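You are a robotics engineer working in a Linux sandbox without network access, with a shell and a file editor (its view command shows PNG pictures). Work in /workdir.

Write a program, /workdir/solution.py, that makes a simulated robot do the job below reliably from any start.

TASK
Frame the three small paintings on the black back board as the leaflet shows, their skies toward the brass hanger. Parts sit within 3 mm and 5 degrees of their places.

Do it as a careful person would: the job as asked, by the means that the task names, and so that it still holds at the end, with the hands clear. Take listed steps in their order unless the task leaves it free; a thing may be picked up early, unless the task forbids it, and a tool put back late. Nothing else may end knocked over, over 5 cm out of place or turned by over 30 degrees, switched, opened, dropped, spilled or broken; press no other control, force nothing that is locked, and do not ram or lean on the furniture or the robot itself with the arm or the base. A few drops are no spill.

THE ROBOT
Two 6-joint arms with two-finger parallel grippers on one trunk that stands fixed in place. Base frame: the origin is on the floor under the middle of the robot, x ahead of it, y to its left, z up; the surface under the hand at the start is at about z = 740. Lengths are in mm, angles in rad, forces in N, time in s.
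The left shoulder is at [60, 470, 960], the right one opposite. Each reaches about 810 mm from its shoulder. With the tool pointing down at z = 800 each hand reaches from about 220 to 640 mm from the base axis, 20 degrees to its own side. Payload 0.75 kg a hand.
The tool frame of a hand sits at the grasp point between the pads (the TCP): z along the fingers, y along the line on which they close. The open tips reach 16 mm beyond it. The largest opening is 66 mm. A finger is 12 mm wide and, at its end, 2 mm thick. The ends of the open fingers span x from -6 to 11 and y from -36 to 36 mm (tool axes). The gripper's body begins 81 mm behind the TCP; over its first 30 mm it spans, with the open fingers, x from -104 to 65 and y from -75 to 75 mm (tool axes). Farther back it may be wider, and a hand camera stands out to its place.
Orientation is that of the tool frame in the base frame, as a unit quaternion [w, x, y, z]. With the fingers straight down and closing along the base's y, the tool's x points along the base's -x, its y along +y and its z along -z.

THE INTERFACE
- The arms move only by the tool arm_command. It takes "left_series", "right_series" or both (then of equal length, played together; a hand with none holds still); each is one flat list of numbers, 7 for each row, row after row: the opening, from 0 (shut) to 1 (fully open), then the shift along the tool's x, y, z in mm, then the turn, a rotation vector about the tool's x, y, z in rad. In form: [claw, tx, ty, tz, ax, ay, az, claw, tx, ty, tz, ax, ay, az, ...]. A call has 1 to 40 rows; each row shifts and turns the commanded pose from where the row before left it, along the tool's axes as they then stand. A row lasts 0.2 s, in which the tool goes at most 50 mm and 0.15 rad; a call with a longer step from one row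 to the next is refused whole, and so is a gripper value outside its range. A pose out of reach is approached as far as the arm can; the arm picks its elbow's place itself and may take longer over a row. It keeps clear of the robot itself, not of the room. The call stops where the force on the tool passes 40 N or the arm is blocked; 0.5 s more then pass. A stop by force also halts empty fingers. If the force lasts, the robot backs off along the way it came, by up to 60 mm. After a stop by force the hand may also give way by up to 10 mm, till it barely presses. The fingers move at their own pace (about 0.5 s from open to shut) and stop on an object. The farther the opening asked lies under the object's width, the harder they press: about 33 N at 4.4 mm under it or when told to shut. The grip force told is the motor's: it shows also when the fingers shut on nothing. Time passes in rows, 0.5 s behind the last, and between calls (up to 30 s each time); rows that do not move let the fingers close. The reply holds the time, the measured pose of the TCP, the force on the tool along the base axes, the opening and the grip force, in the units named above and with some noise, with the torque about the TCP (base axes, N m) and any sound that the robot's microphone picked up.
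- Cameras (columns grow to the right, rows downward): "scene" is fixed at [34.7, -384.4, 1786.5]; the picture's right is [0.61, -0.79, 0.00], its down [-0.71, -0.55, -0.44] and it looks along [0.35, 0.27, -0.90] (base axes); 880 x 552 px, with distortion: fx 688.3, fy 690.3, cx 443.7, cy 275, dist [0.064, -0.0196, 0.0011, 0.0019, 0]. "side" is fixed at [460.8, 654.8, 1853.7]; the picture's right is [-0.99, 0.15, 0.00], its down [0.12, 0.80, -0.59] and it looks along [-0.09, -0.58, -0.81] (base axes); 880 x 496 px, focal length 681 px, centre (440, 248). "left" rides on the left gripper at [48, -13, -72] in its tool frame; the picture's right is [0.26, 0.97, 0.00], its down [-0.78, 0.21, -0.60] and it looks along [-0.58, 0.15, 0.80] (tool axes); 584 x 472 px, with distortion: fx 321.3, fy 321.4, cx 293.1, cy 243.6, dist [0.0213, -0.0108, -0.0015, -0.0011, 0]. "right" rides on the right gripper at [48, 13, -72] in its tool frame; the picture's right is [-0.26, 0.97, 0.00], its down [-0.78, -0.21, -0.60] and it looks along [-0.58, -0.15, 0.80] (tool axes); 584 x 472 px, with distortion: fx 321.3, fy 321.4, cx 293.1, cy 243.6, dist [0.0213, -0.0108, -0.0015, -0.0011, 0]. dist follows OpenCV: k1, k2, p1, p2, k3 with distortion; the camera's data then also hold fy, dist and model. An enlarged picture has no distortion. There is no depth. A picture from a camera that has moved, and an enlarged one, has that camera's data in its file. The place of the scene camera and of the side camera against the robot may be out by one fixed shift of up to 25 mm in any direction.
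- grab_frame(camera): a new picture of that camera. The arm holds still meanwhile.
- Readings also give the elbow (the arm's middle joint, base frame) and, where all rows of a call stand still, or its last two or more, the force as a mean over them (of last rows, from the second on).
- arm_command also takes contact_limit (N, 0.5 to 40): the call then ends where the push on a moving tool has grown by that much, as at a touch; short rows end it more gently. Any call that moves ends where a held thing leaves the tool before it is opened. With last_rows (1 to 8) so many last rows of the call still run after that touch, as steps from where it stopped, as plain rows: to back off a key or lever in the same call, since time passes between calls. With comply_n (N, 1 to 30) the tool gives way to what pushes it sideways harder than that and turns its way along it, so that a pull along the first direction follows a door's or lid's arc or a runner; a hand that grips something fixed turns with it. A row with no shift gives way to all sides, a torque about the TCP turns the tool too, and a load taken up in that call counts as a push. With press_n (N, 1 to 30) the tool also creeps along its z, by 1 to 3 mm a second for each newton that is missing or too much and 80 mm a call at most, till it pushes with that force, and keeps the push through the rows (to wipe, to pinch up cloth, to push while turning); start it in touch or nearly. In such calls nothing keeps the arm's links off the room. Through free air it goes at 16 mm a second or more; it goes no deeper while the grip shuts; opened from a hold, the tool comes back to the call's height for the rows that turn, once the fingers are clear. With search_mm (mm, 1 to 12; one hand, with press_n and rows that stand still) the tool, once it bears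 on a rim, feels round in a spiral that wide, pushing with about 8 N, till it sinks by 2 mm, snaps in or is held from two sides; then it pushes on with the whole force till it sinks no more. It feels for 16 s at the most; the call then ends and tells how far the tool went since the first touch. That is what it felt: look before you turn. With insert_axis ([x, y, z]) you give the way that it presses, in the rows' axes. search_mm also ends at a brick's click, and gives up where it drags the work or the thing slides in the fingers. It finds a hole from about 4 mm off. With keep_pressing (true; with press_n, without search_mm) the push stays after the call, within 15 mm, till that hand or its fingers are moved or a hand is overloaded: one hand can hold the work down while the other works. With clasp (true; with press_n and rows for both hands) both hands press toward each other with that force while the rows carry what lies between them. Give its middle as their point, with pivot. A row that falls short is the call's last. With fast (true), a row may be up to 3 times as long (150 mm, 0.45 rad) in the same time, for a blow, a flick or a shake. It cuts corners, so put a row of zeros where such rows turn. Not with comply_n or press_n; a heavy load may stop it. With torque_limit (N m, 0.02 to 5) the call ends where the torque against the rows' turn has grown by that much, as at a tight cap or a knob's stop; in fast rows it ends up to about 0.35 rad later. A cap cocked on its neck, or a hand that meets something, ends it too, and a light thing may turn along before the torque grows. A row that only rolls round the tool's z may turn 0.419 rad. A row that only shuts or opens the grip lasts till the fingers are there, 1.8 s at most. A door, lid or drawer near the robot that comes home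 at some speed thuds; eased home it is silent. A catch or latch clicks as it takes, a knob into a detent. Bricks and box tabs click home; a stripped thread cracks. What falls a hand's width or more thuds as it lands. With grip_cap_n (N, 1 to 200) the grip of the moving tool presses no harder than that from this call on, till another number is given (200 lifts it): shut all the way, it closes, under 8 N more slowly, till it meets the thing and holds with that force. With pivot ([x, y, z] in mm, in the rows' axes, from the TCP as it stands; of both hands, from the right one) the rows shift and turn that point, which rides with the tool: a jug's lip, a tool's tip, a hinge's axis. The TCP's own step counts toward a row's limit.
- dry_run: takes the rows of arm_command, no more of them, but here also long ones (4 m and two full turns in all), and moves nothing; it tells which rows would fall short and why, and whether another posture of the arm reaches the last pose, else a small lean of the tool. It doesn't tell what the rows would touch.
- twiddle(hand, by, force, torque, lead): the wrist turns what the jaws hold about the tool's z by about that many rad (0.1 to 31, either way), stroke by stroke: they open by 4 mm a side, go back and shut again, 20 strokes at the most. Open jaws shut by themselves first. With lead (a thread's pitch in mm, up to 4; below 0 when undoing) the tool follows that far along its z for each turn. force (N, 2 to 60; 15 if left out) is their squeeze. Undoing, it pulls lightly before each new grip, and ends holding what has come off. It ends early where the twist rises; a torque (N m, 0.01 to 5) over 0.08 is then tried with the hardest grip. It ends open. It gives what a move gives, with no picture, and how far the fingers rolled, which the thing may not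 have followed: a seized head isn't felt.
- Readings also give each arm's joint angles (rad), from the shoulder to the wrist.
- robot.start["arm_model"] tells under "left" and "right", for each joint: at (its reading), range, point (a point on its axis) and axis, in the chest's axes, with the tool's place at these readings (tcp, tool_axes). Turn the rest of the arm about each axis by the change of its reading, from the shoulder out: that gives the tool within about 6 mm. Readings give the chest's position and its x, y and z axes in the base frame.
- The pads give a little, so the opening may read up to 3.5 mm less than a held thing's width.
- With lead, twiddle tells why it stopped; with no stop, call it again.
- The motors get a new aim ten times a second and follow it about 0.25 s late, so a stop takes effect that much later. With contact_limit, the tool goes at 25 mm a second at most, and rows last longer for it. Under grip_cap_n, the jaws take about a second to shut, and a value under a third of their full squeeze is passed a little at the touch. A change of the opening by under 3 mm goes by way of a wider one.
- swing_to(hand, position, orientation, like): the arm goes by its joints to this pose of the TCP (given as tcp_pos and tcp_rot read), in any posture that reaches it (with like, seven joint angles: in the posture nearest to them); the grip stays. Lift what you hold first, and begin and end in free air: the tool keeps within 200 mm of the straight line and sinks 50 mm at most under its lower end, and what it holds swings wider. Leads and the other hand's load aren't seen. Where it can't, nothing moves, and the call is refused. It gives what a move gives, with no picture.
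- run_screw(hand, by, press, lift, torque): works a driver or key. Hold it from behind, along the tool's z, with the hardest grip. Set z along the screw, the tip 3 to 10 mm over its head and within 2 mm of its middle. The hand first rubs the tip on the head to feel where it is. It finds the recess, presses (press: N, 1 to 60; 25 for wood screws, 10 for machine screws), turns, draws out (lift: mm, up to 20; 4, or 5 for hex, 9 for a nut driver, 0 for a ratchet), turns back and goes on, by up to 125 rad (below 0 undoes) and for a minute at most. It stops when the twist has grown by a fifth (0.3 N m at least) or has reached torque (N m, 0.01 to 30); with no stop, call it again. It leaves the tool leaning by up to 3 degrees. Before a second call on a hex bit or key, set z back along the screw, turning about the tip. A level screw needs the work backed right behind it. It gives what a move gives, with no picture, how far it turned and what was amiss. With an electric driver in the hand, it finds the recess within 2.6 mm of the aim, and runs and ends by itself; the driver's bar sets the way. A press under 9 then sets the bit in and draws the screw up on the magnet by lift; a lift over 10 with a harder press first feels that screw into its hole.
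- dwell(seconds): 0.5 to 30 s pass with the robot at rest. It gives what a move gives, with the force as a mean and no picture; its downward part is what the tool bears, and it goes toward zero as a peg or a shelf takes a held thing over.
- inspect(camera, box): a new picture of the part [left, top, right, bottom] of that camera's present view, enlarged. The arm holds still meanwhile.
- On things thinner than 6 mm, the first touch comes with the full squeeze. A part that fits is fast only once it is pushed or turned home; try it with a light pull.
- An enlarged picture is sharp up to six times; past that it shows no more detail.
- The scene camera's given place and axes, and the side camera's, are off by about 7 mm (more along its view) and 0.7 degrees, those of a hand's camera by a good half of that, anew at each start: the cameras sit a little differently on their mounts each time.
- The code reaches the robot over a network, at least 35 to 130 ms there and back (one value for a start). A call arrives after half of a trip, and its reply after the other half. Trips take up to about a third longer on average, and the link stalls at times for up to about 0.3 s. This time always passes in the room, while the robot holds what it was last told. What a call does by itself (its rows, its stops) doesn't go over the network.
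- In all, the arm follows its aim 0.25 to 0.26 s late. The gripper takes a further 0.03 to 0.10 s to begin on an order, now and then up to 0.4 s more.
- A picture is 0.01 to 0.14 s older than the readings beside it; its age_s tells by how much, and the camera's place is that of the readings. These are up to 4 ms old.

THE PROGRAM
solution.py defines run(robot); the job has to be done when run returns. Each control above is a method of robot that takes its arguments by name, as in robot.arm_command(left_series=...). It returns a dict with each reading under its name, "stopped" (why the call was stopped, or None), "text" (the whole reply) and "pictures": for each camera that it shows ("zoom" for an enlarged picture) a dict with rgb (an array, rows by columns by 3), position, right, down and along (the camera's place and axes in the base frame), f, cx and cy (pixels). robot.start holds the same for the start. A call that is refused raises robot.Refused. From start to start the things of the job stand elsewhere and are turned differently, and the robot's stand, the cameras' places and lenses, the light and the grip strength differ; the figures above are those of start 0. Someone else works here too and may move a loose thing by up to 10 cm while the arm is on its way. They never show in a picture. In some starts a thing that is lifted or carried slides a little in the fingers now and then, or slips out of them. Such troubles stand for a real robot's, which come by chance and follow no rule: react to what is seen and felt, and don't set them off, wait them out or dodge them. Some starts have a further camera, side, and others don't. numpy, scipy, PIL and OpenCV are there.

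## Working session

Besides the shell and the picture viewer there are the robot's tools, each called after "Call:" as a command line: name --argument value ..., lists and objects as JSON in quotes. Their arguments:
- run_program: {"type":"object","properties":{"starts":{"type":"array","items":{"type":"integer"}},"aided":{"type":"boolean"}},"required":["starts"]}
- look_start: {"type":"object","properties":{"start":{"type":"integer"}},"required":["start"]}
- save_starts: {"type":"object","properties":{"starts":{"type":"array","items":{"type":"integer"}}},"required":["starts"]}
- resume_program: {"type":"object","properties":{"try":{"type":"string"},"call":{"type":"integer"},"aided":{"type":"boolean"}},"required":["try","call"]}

Start 0 reads:
t: 0.0
left_tcp_pos: [286.0, 36.1, 1061.7]
left_tcp_rot: [-0.005, 0.002, 1.0, 0.008]
left_contact_force: [0.0, 0.1, 1.1]
left_ft_torque: [0.02, 0.01, -0.02]
left_gripper_width: 66.0
left_finger_force: 0.1
left_joint angles: [1.091, 0.524, 0.0, 0.808, 0.002, 1.829, 1.086]
left_elbow: [151.6, 292.0, 1189.8]
right_tcp_pos: [414.0, -264.3, 1034.1]
right_tcp_rot: [-0.007, 0.002, 1.0, -0.004]
right_contact_force: [-0.5, -0.2, 0.5]
right_ft_torque: [0.04, 0.0, 0.0]
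right_gripper_width: 66.1
right_finger_force: 0.0
right_joint angles: [0.525, 0.182, 0.0, 1.424, 0.002, 1.552, 0.527]
right_elbow: [156.1, -409.7, 1243.2]
chest position: [-0.0, 0.0, 959.9]
chest axes: [[1.0, 0.0, 0.0], [0.0, 1.0, 0.0], [0.0, 0.0, 1.0]]
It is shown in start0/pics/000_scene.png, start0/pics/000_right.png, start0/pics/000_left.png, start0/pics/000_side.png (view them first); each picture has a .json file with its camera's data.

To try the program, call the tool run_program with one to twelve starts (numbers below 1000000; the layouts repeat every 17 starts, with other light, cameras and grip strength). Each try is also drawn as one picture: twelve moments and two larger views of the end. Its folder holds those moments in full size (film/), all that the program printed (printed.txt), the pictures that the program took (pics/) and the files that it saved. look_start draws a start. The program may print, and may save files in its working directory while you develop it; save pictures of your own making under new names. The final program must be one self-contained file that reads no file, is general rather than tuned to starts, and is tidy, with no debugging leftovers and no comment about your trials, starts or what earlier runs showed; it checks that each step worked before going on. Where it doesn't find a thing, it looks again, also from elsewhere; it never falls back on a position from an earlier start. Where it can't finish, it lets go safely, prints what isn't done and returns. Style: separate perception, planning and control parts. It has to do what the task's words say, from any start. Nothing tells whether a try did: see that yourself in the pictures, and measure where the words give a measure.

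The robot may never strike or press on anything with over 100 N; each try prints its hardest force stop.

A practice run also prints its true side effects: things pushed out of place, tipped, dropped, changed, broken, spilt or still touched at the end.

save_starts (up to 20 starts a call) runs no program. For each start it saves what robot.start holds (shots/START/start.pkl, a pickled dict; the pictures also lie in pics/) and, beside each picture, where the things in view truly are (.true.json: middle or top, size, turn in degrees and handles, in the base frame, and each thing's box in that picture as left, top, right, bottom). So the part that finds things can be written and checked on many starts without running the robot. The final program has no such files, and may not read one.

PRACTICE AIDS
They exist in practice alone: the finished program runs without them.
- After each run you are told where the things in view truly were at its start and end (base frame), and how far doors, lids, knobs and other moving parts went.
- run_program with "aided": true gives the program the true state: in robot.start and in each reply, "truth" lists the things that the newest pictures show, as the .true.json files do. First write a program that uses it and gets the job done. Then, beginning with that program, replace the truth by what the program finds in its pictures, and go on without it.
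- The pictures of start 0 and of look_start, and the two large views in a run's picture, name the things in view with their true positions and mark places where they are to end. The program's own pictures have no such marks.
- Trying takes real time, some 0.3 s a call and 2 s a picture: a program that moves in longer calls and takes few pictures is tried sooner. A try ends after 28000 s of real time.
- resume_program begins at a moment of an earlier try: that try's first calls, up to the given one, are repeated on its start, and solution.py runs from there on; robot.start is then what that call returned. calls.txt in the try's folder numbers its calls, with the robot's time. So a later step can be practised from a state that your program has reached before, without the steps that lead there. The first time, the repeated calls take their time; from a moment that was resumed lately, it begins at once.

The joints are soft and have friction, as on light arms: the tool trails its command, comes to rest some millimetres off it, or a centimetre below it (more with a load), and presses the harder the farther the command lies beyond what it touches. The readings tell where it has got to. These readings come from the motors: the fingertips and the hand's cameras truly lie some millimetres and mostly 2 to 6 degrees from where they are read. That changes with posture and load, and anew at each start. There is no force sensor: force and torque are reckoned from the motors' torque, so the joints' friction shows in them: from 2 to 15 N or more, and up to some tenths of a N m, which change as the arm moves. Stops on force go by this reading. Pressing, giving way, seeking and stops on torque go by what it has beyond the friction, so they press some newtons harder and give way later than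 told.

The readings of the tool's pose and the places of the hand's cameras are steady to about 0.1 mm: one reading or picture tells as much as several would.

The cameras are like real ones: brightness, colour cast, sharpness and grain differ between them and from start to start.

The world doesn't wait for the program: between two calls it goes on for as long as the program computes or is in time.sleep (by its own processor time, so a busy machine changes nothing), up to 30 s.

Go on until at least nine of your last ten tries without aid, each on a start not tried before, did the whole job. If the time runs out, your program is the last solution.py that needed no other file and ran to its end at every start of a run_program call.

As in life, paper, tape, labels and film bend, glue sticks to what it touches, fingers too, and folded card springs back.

```bash
cd /workdir; ls -laR . | head -50; nproc; free -g; python3 -c "import cv2, numpy, scipy; print(cv2.__version__, numpy.__version__, scipy.__version__)"; for f in start0/pics/*.json; do echo $f; cat $f; echo; done
```

```text
.:
total 16
drwxr-xr-x  4 agent agent 4096 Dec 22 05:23 .
drwxr-xr-x 22 root  root  4096 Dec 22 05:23 ..
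drwxr-xr-x  2 agent agent 4096 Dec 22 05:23 pics
drwxr-xr-x  3 agent agent 4096 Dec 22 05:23 start0

./pics:
total 8
drwxr-xr-x 2 agent agent 4096 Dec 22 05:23 .
drwxr-xr-x 4 agent agent 4096 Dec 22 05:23 ..

./start0:
total 12
drwxr-xr-x 3 agent agent 4096 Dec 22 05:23 .
drwxr-xr-x 4 agent agent 4096 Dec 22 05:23 ..
drwxr-xr-x 2 agent agent 4096 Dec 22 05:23 pics

./start0/pics:
total 1840
drwxr-xr-x 2 agent agent   4096 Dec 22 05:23 .
drwxr-xr-x 3 agent agent   4096 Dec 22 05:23 ..
-rw-r--r-- 1 agent agent    273 Jan  1  1970 000_left.json
-rw-r--r-- 1 agent agent 338674 Jan  1  1970 000_left.png
-rw-r--r-- 1 agent agent    277 Jan  1  1970 000_right.json
-rw-r--r-- 1 agent agent 343351 Jan  1  1970 000_right.png
-rw-r--r-- 1 agent agent    271 Jan  1  1970 000_scene.json
-rw-r--r-- 1 agent agent 599029 Jan  1  1970 000_scene.png
-rw-r--r-- 1 agent agent    196 Jan  1  1970 000_side.json
-rw-r--r-- 1 agent agent 569663 Jan  1  1970 000_side.png
2
               total        used        free      shared  buff/cache   available
Mem:               3           0           3           0           0           3
Swap:              0           0           0
4.12.0 2.3.5 1.16.1
start0/pics/000_left.json
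{"position": [238.5, 22.5, 1135.4], "right": [-0.25, 0.9681, 0.0177], "down": [0.7811, 0.1909, 0.5945], "along": [0.5721, 0.1625, -0.8039], "f": 321.3, "cx": 293.1, "cy": 243.6, "fy": 321.4, "dist": [0.0213, -0.0108, -0.0015, -0.0011, 0], "model": "radial", "age_s": 0.113}
start0/pics/000_right.json
{"position": [366.2, -251.2, 1107.5], "right": [0.2607, 0.9654, -0.0092], "down": [0.7824, -0.2056, 0.5879], "along": [0.5656, -0.1605, -0.809], "f": 321.3, "cx": 293.1, "cy": 243.6, "fy": 321.4, "dist": [0.0213, -0.0108, -0.0015, -0.0011, 0], "model": "radial", "age_s": 0.11}
start0/pics/000_scene.json
{"position": [34.7, -384.4, 1786.5], "right": [0.6105, -0.792, 0.0], "down": [-0.7124, -0.5492, -0.4369], "along": [0.346, 0.2667, -0.8995], "f": 688.3, "cx": 443.7, "cy": 275.0, "fy": 690.3, "dist": [0.064, -0.0196, 0.0011, 0.0019, 0], "model": "radial", "age_s": 0.105}
start0/pics/000_side.json
{"position": [460.8, 654.8, 1853.7], "right": [-0.9881, 0.1541, 0.0], "down": [0.1244, 0.7981, -0.5895], "along": [-0.0908, -0.5825, -0.8078], "f": 681.4, "cx": 440.0, "cy": 248.0, "age_s": 0.117}
```

View /workdir/start0/pics/000_scene.png

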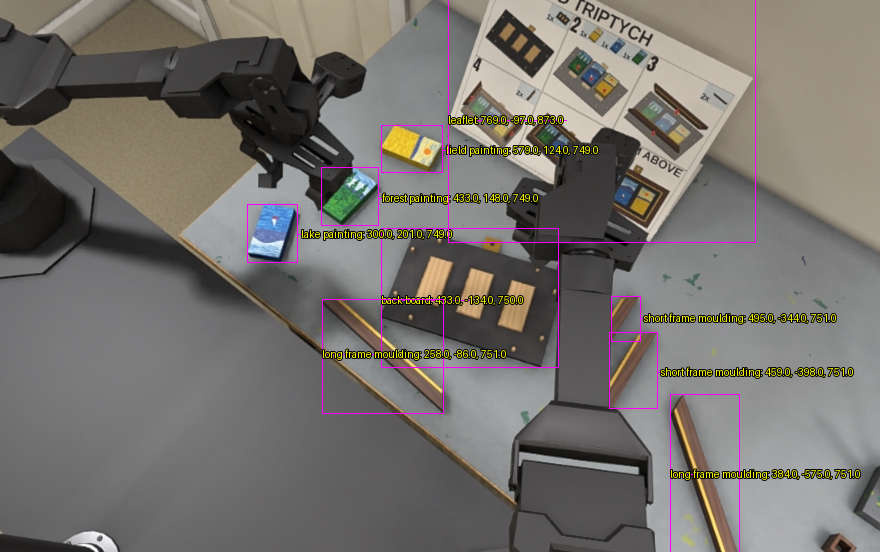

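View /workdir/start0/pics/000_right.png

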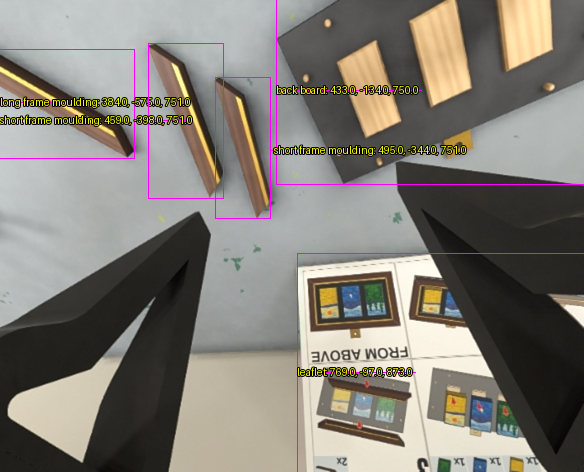

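View /workdir/start0/pics/000_left.png

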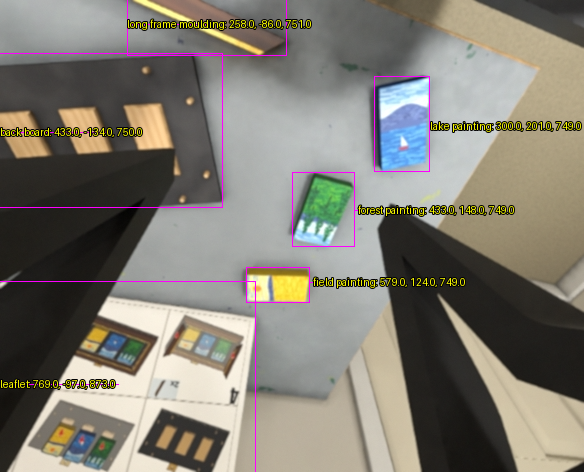

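View /workdir/start0/pics/000_side.png

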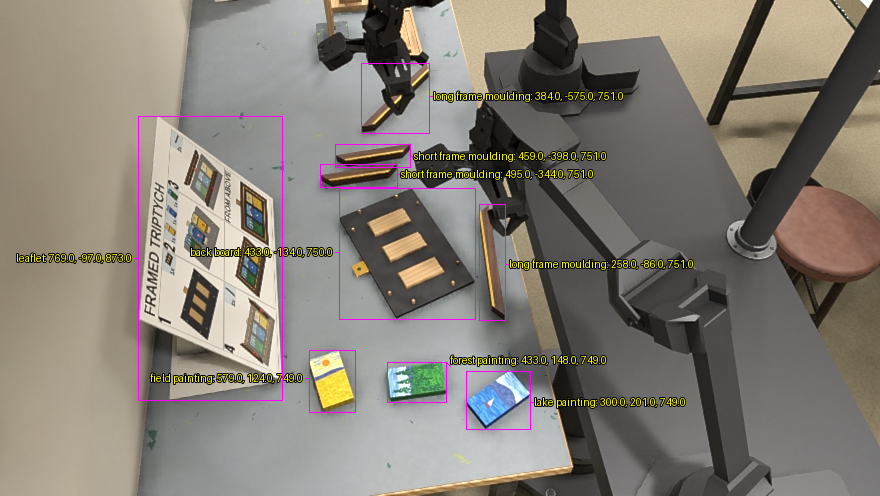

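Call:
save_starts --starts '[0,1,2,3,4,5,6,7,8,9,10,11,12,13,14,15,16]'

```text
shots/0: start.pkl, pics/000_scene.true.json, pics/000_right.true.json, pics/000_left.true.json, pics/000_side.true.json
shots/1: start.pkl, pics/000_scene.true.json, pics/000_right.true.json, pics/000_left.true.json, pics/000_side.true.json
shots/2: start.pkl, pics/000_scene.true.json, pics/000_right.true.json, pics/000_left.true.json, pics/000_side.true.json
shots/3: start.pkl, pics/000_scene.true.json, pics/000_right.true.json, pics/000_left.true.json, pics/000_side.true.json
shots/4: start.pkl, pics/000_scene.true.json, pics/000_right.true.json, pics/000_left.true.json, pics/000_side.true.json
shots/5: start.pkl, pics/000_scene.true.json, pics/000_right.true.json, pics/000_left.true.json, pics/000_side.true.json
shots/6: start.pkl, pics/000_scene.true.json, pics/000_right.true.json, pics/000_left.true.json, pics/000_side.true.json
shots/7: start.pkl, pics/000_scene.true.json, pics/000_right.true.json, pics/000_left.true.json, pics/000_side.true.json
shots/8: start.pkl, pics/000_scene.true.json, pics/000_right.true.json, pics/000_left.true.json, pics/000_side.true.json
shots/9: start.pkl, pics/000_scene.true.json, pics/000_right.true.json, pics/000_left.true.json, pics/000_side.true.json
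shots/10: start.pkl, pics/000_scene.true.json, pics/000_right.true.json, pics/000_left.true.json, pics/000_side.true.json
shots/11: start.pkl, pics/000_scene.true.json, pics/000_right.true.json, pics/000_left.true.json, pics/000_side.true.json
shots/12: start.pkl, pics/000_scene.true.json, pics/000_right.true.json, pics/000_left.true.json, pics/000_side.true.json
shots/13: start.pkl, pics/000_scene.true.json, pics/000_right.true.json, pics/000_left.true.json, pics/000_side.true.json
shots/14: start.pkl, pics/000_scene.true.json, pics/000_right.true.json, pics/000_left.true.json, pics/000_side.true.json
shots/15: start.pkl, pics/000_scene.true.json, pics/000_right.true.json, pics/000_left.true.json, pics/000_side.true.json
shots/16: start.pkl, pics/000_scene.true.json, pics/000_right.true.json, pics/000_left.true.json, pics/000_side.true.json
```

```bash
cd /workdir; ls shots/0 shots/0/pics; cat shots/0/pics/000_scene.true.json; echo; python3 -c "
import pickle
s=pickle.load(open('shots/0/start.pkl','rb'))
for k,v in s.items():
    if k=='pictures':
        for c,p in v.items(): print(c,{a:(b.shape if hasattr(b,'shape') else b) for a,b in p.items()})
    else: print(k,':',v)
"
```

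```text
shots/0:
pics
start.pkl

shots/0/pics:
000_left.json
000_left.png
000_left.true.json
000_right.json
000_right.png
000_right.true.json
000_scene.json
000_scene.png
000_scene.true.json
000_side.json
000_side.png
000_side.true.json
{"time_s": 0.0, "things": [{"name": "back board", "centre": [433.0, -134.0, 750.0], "size": [266.0, 194.0, 21.0], "yaw": -70.0, "tilt": 0, "foot_top_z": [740.0, 761.0], "box": [381, 228, 558, 367]}, {"name": "forest painting", "centre": [433.0, 148.0, 749.0], "size": [54.0, 96.0, 18.0], "yaw": -90.0, "tilt": 0, "foot_top_z": [740.0, 758.0], "box": [321, 167, 378, 225]}, {"name": "lake painting", "centre": [300.0, 201.0, 749.0], "size": [54.0, 96.0, 18.0], "yaw": 118.0, "tilt": 0, "foot_top_z": [740.0, 758.0], "box": [247, 204, 297, 262]}, {"name": "field painting", "centre": [579.0, 124.0, 749.0], "size": [54.0, 96.0, 18.0], "yaw": -167.0, "tilt": 0, "foot_top_z": [740.0, 758.0], "box": [381, 125, 442, 172]}, {"name": "long frame moulding", "centre": [258.0, -86.0, 751.0], "size": [265.0, 22.0, 22.0], "yaw": -94.0, "tilt": 0, "foot_top_z": [740.0, 761.0], "box": [322, 299, 443, 413]}, {"name": "long frame moulding", "centre": [384.0, -575.0, 751.0], "size": [265.0, 22.0, 22.0], "yaw": 48.0, "tilt": 0, "foot_top_z": [740.0, 761.0], "box": [670, 394, 739, 557]}, {"name": "short frame moulding", "centre": [495.0, -344.0, 751.0], "size": [167.0, 22.0, 22.0], "yaw": 3.0, "tilt": 0, "foot_top_z": [740.0, 761.0], "box": [611, 296, 640, 341]}, {"name": "short frame moulding", "centre": [459.0, -398.0, 751.0], "size": [167.0, 22.0, 22.0], "yaw": 4.0, "tilt": 0, "foot_top_z": [740.0, 761.0], "box": [609, 332, 657, 408]}, {"name": "leaflet", "centre": [769.0, -97.0, 873.0], "size": [420.0, 193.0, 265.0], "yaw": -88.0, "tilt": 0, "foot_top_z": [740.0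, 1005.0], "box": [448, -6, 755, 242]}]}
stopped : None
text : t: 0.0
left_tcp_pos: [286.0, 36.1, 1061.7]
left_tcp_rot: [-0.005, 0.002, 1.0, 0.008]
left_contact_force: [0.0, 0.1, 1.1]
left_ft_torque: [0.02, 0.01, -0.02]
left_gripper_width: 66.0
left_finger_force: 0.1
left_joint angles: [1.091, 0.524, 0.0, 0.808, 0.002, 1.829, 1.086]
left_elbow: [151.6, 292.0, 1189.8]
right_tcp_pos: [414.0, -264.3, 1034.1]
right_tcp_rot: [-0.007, 0.002, 1.0, -0.004]
right_contact_force: [-0.5, -0.2, 0.5]
right_ft_torque: [0.04, 0.0, 0.0]
right_gripper_width: 66.1
right_finger_force: 0.0
right_joint angles: [0.525, 0.182, 0.0, 1.424, 0.002, 1.552, 0.527]
right_elbow: [156.1, -409.7, 1243.2]
chest position: [-0.0, 0.0, 959.9]
chest axes: [[1.0, 0.0, 0.0], [0.0, 1.0, 0.0], [0.0, 0.0, 1.0]]
t : 0.0
left_tcp_pos : [286.0, 36.1, 1061.7]
left_tcp_rot : [-0.005, 0.002, 1.0, 0.008]
left_contact_force : [0.0, 0.1, 1.1]
left_ft_torque : [0.02, 0.01, -0.02]
left_gripper_width : 66.0
left_finger_force : 0.1
left_joint angles : [1.091, 0.524, 0.0, 0.808, 0.002, 1.829, 1.086]
left_elbow : [151.6, 292.0, 1189.8]
right_tcp_pos : [414.0, -264.3, 1034.1]
right_tcp_rot : [-0.007, 0.002, 1.0, -0.004]
right_contact_force : [-0.5, -0.2, 0.5]
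right_ft_torque : [0.04, 0.0, 0.0]
right_gripper_width : 66.1
right_finger_force : 0.0
right_joint angles : [0.525, 0.182, 0.0, 1.424, 0.002, 1.552, 0.527]
right_elbow : [156.1, -409.7, 1243.2]
chest position : [-0.0, 0.0, 959.9]
chest axes : [[1.0, 0.0, 0.0], [0.0, 1.0, 0.0], [0.0, 0.0, 1.0]]
scene {'position': (3,), 'right': (3,), 'down': (3,), 'along': (3,), 'f': 688.3, 'cx': 443.7, 'cy': 275.0, 'fy': 690.3, 'dist': (5,), 'model': 'radial', 'age_s': 0.105, 'rgb': (552, 880, 3)}
right {'position': (3,), 'right': (3,), 'down': (3,), 'along': (3,), 'f': 321.3, 'cx': 293.1, 'cy': 243.6, 'fy': 321.4, 'dist': (5,), 'model': 'radial', 'age_s': 0.11, 'rgb': (472, 584, 3)}
left {'position': (3,), 'right': (3,), 'down': (3,), 'along': (3,), 'f': 321.3, 'cx': 293.1, 'cy': 243.6, 'fy': 321.4, 'dist': (5,), 'model': 'radial', 'age_s': 0.113, 'rgb': (472, 584, 3)}
side {'position': (3,), 'right': (3,), 'down': (3,), 'along': (3,), 'f': 681.4, 'cx': 440.0, 'cy': 248.0, 'age_s': 0.117, 'rgb': (496, 880, 3)}
arm_model : {'left': {'at': [1.09013, 0.5229, 0.0, 0.80791, 0.0014, 1.82858, 1.08525], 'range': [[-3.05433, 3.05433], [-1.81514, 1.22173], [0.0, 0.0], [0.03491, 3.10669], [-3.05433, 3.05433], [-1.8326, 2.19911], [-3.05433, 3.05433]], 'point': [[60.0, 470.0, -48.1], [60.0, 470.0, 0.0], [60.0, 470.0, 0.0], [153.1, 291.4, 230.2], [242.9, 119.2, 277.7], [287.8, 33.0, 301.5], [286.8, 34.6, 196.8]], 'axis': [[0.0, 0.0, -1.0], [0.8867, 0.4623, 0.0], [0.0, 0.0, 0.0], [0.8867, 0.4623, 0.0], [-0.4491, 0.8613, -0.2377], [0.8869, 0.462, -0.0013], [0.0094, -0.0152, 0.9998]], 'slides': [False, False, False, False, False, False, False], 'tcp': [286.0, 36.1, 101.8], 'tool_axes': [[-1.0, 0.0044, 0.0087], [0.0045, 0.9999, 0.0151], [-0.0086, 0.0152, -0.9998]]}, 'right': {'at': [0.52552, 0.18134, 0.0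, 1.42506, 0.0014, 1.55212, 0.52779], 'range': [[-3.05433, 3.05433], [-1.81514, 1.22173], [0.0, 0.0], [0.03491, 3.10669], [-3.05433, 3.05433], [-1.8326, 2.19911], [-3.05433, 3.05433]], 'point': [[60.0, -470.0, -48.0], [60.0, -470.0, 0.0], [60.0, -470.0, 0.0], [157.5, -413.5, 284.3], [330.4, -313.2, 277.2], [416.9, -263.1, 273.7], [415.2, -263.8, 168.9]], 'axis': [[0.0, 0.0, 1.0], [-0.5016, 0.8651, 0.0], [0.0, 0.0, 0.0], [-0.5016, 0.8651, 0.0], [0.8645, 0.5013, -0.0356], [-0.5016, 0.8651, 0.0014], [-0.0154, -0.0073, -0.9999]], 'slides': [False, False, False, False, False, False, False], 'tcp': [413.9, -264.5, 74.0], 'tool_axes': [[-0.9999, 0.0033, 0.0146], [0.0032, 1.0, -0.0073], [-0.0146, -0.0073, -0.9999]]}}
```

```bash
cd /workdir; mkdir -p v; python3 -c "
import cv2, numpy as np
for j,rng in enumerate([range(0,6),range(6,12),range(12,17)]):
    ims=[]
    for i in rng:
        im=cv2.imread(f'shots/{i}/pics/000_scene.png'); print(i,im.shape)
        im=cv2.resize(im,(880,552)); cv2.putText(im,str(i),(10,30),0,1,(0,0,255),2); ims.append(im)
    while len(ims)<6: ims.append(np.zeros_like(ims[0]))
    cv2.imwrite(f'v/m{j}.png',np.vstack([np.hstack(ims[k:k+2]) for k in (0,2,4)]))
"
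```

```text
0 (552, 880, 3)
1 (552, 880, 3)
2 (552, 880, 3)
3 (552, 880, 3)
4 (552, 880, 3)
5 (552, 880, 3)
6 (552, 880, 3)
7 (552, 880, 3)
8 (552, 880, 3)
9 (552, 880, 3)
10 (552, 880, 3)
11 (552, 880, 3)
12 (552, 880, 3)
13 (552, 880, 3)
14 (552, 880, 3)
15 (552, 880, 3)
16 (552, 880, 3)
```

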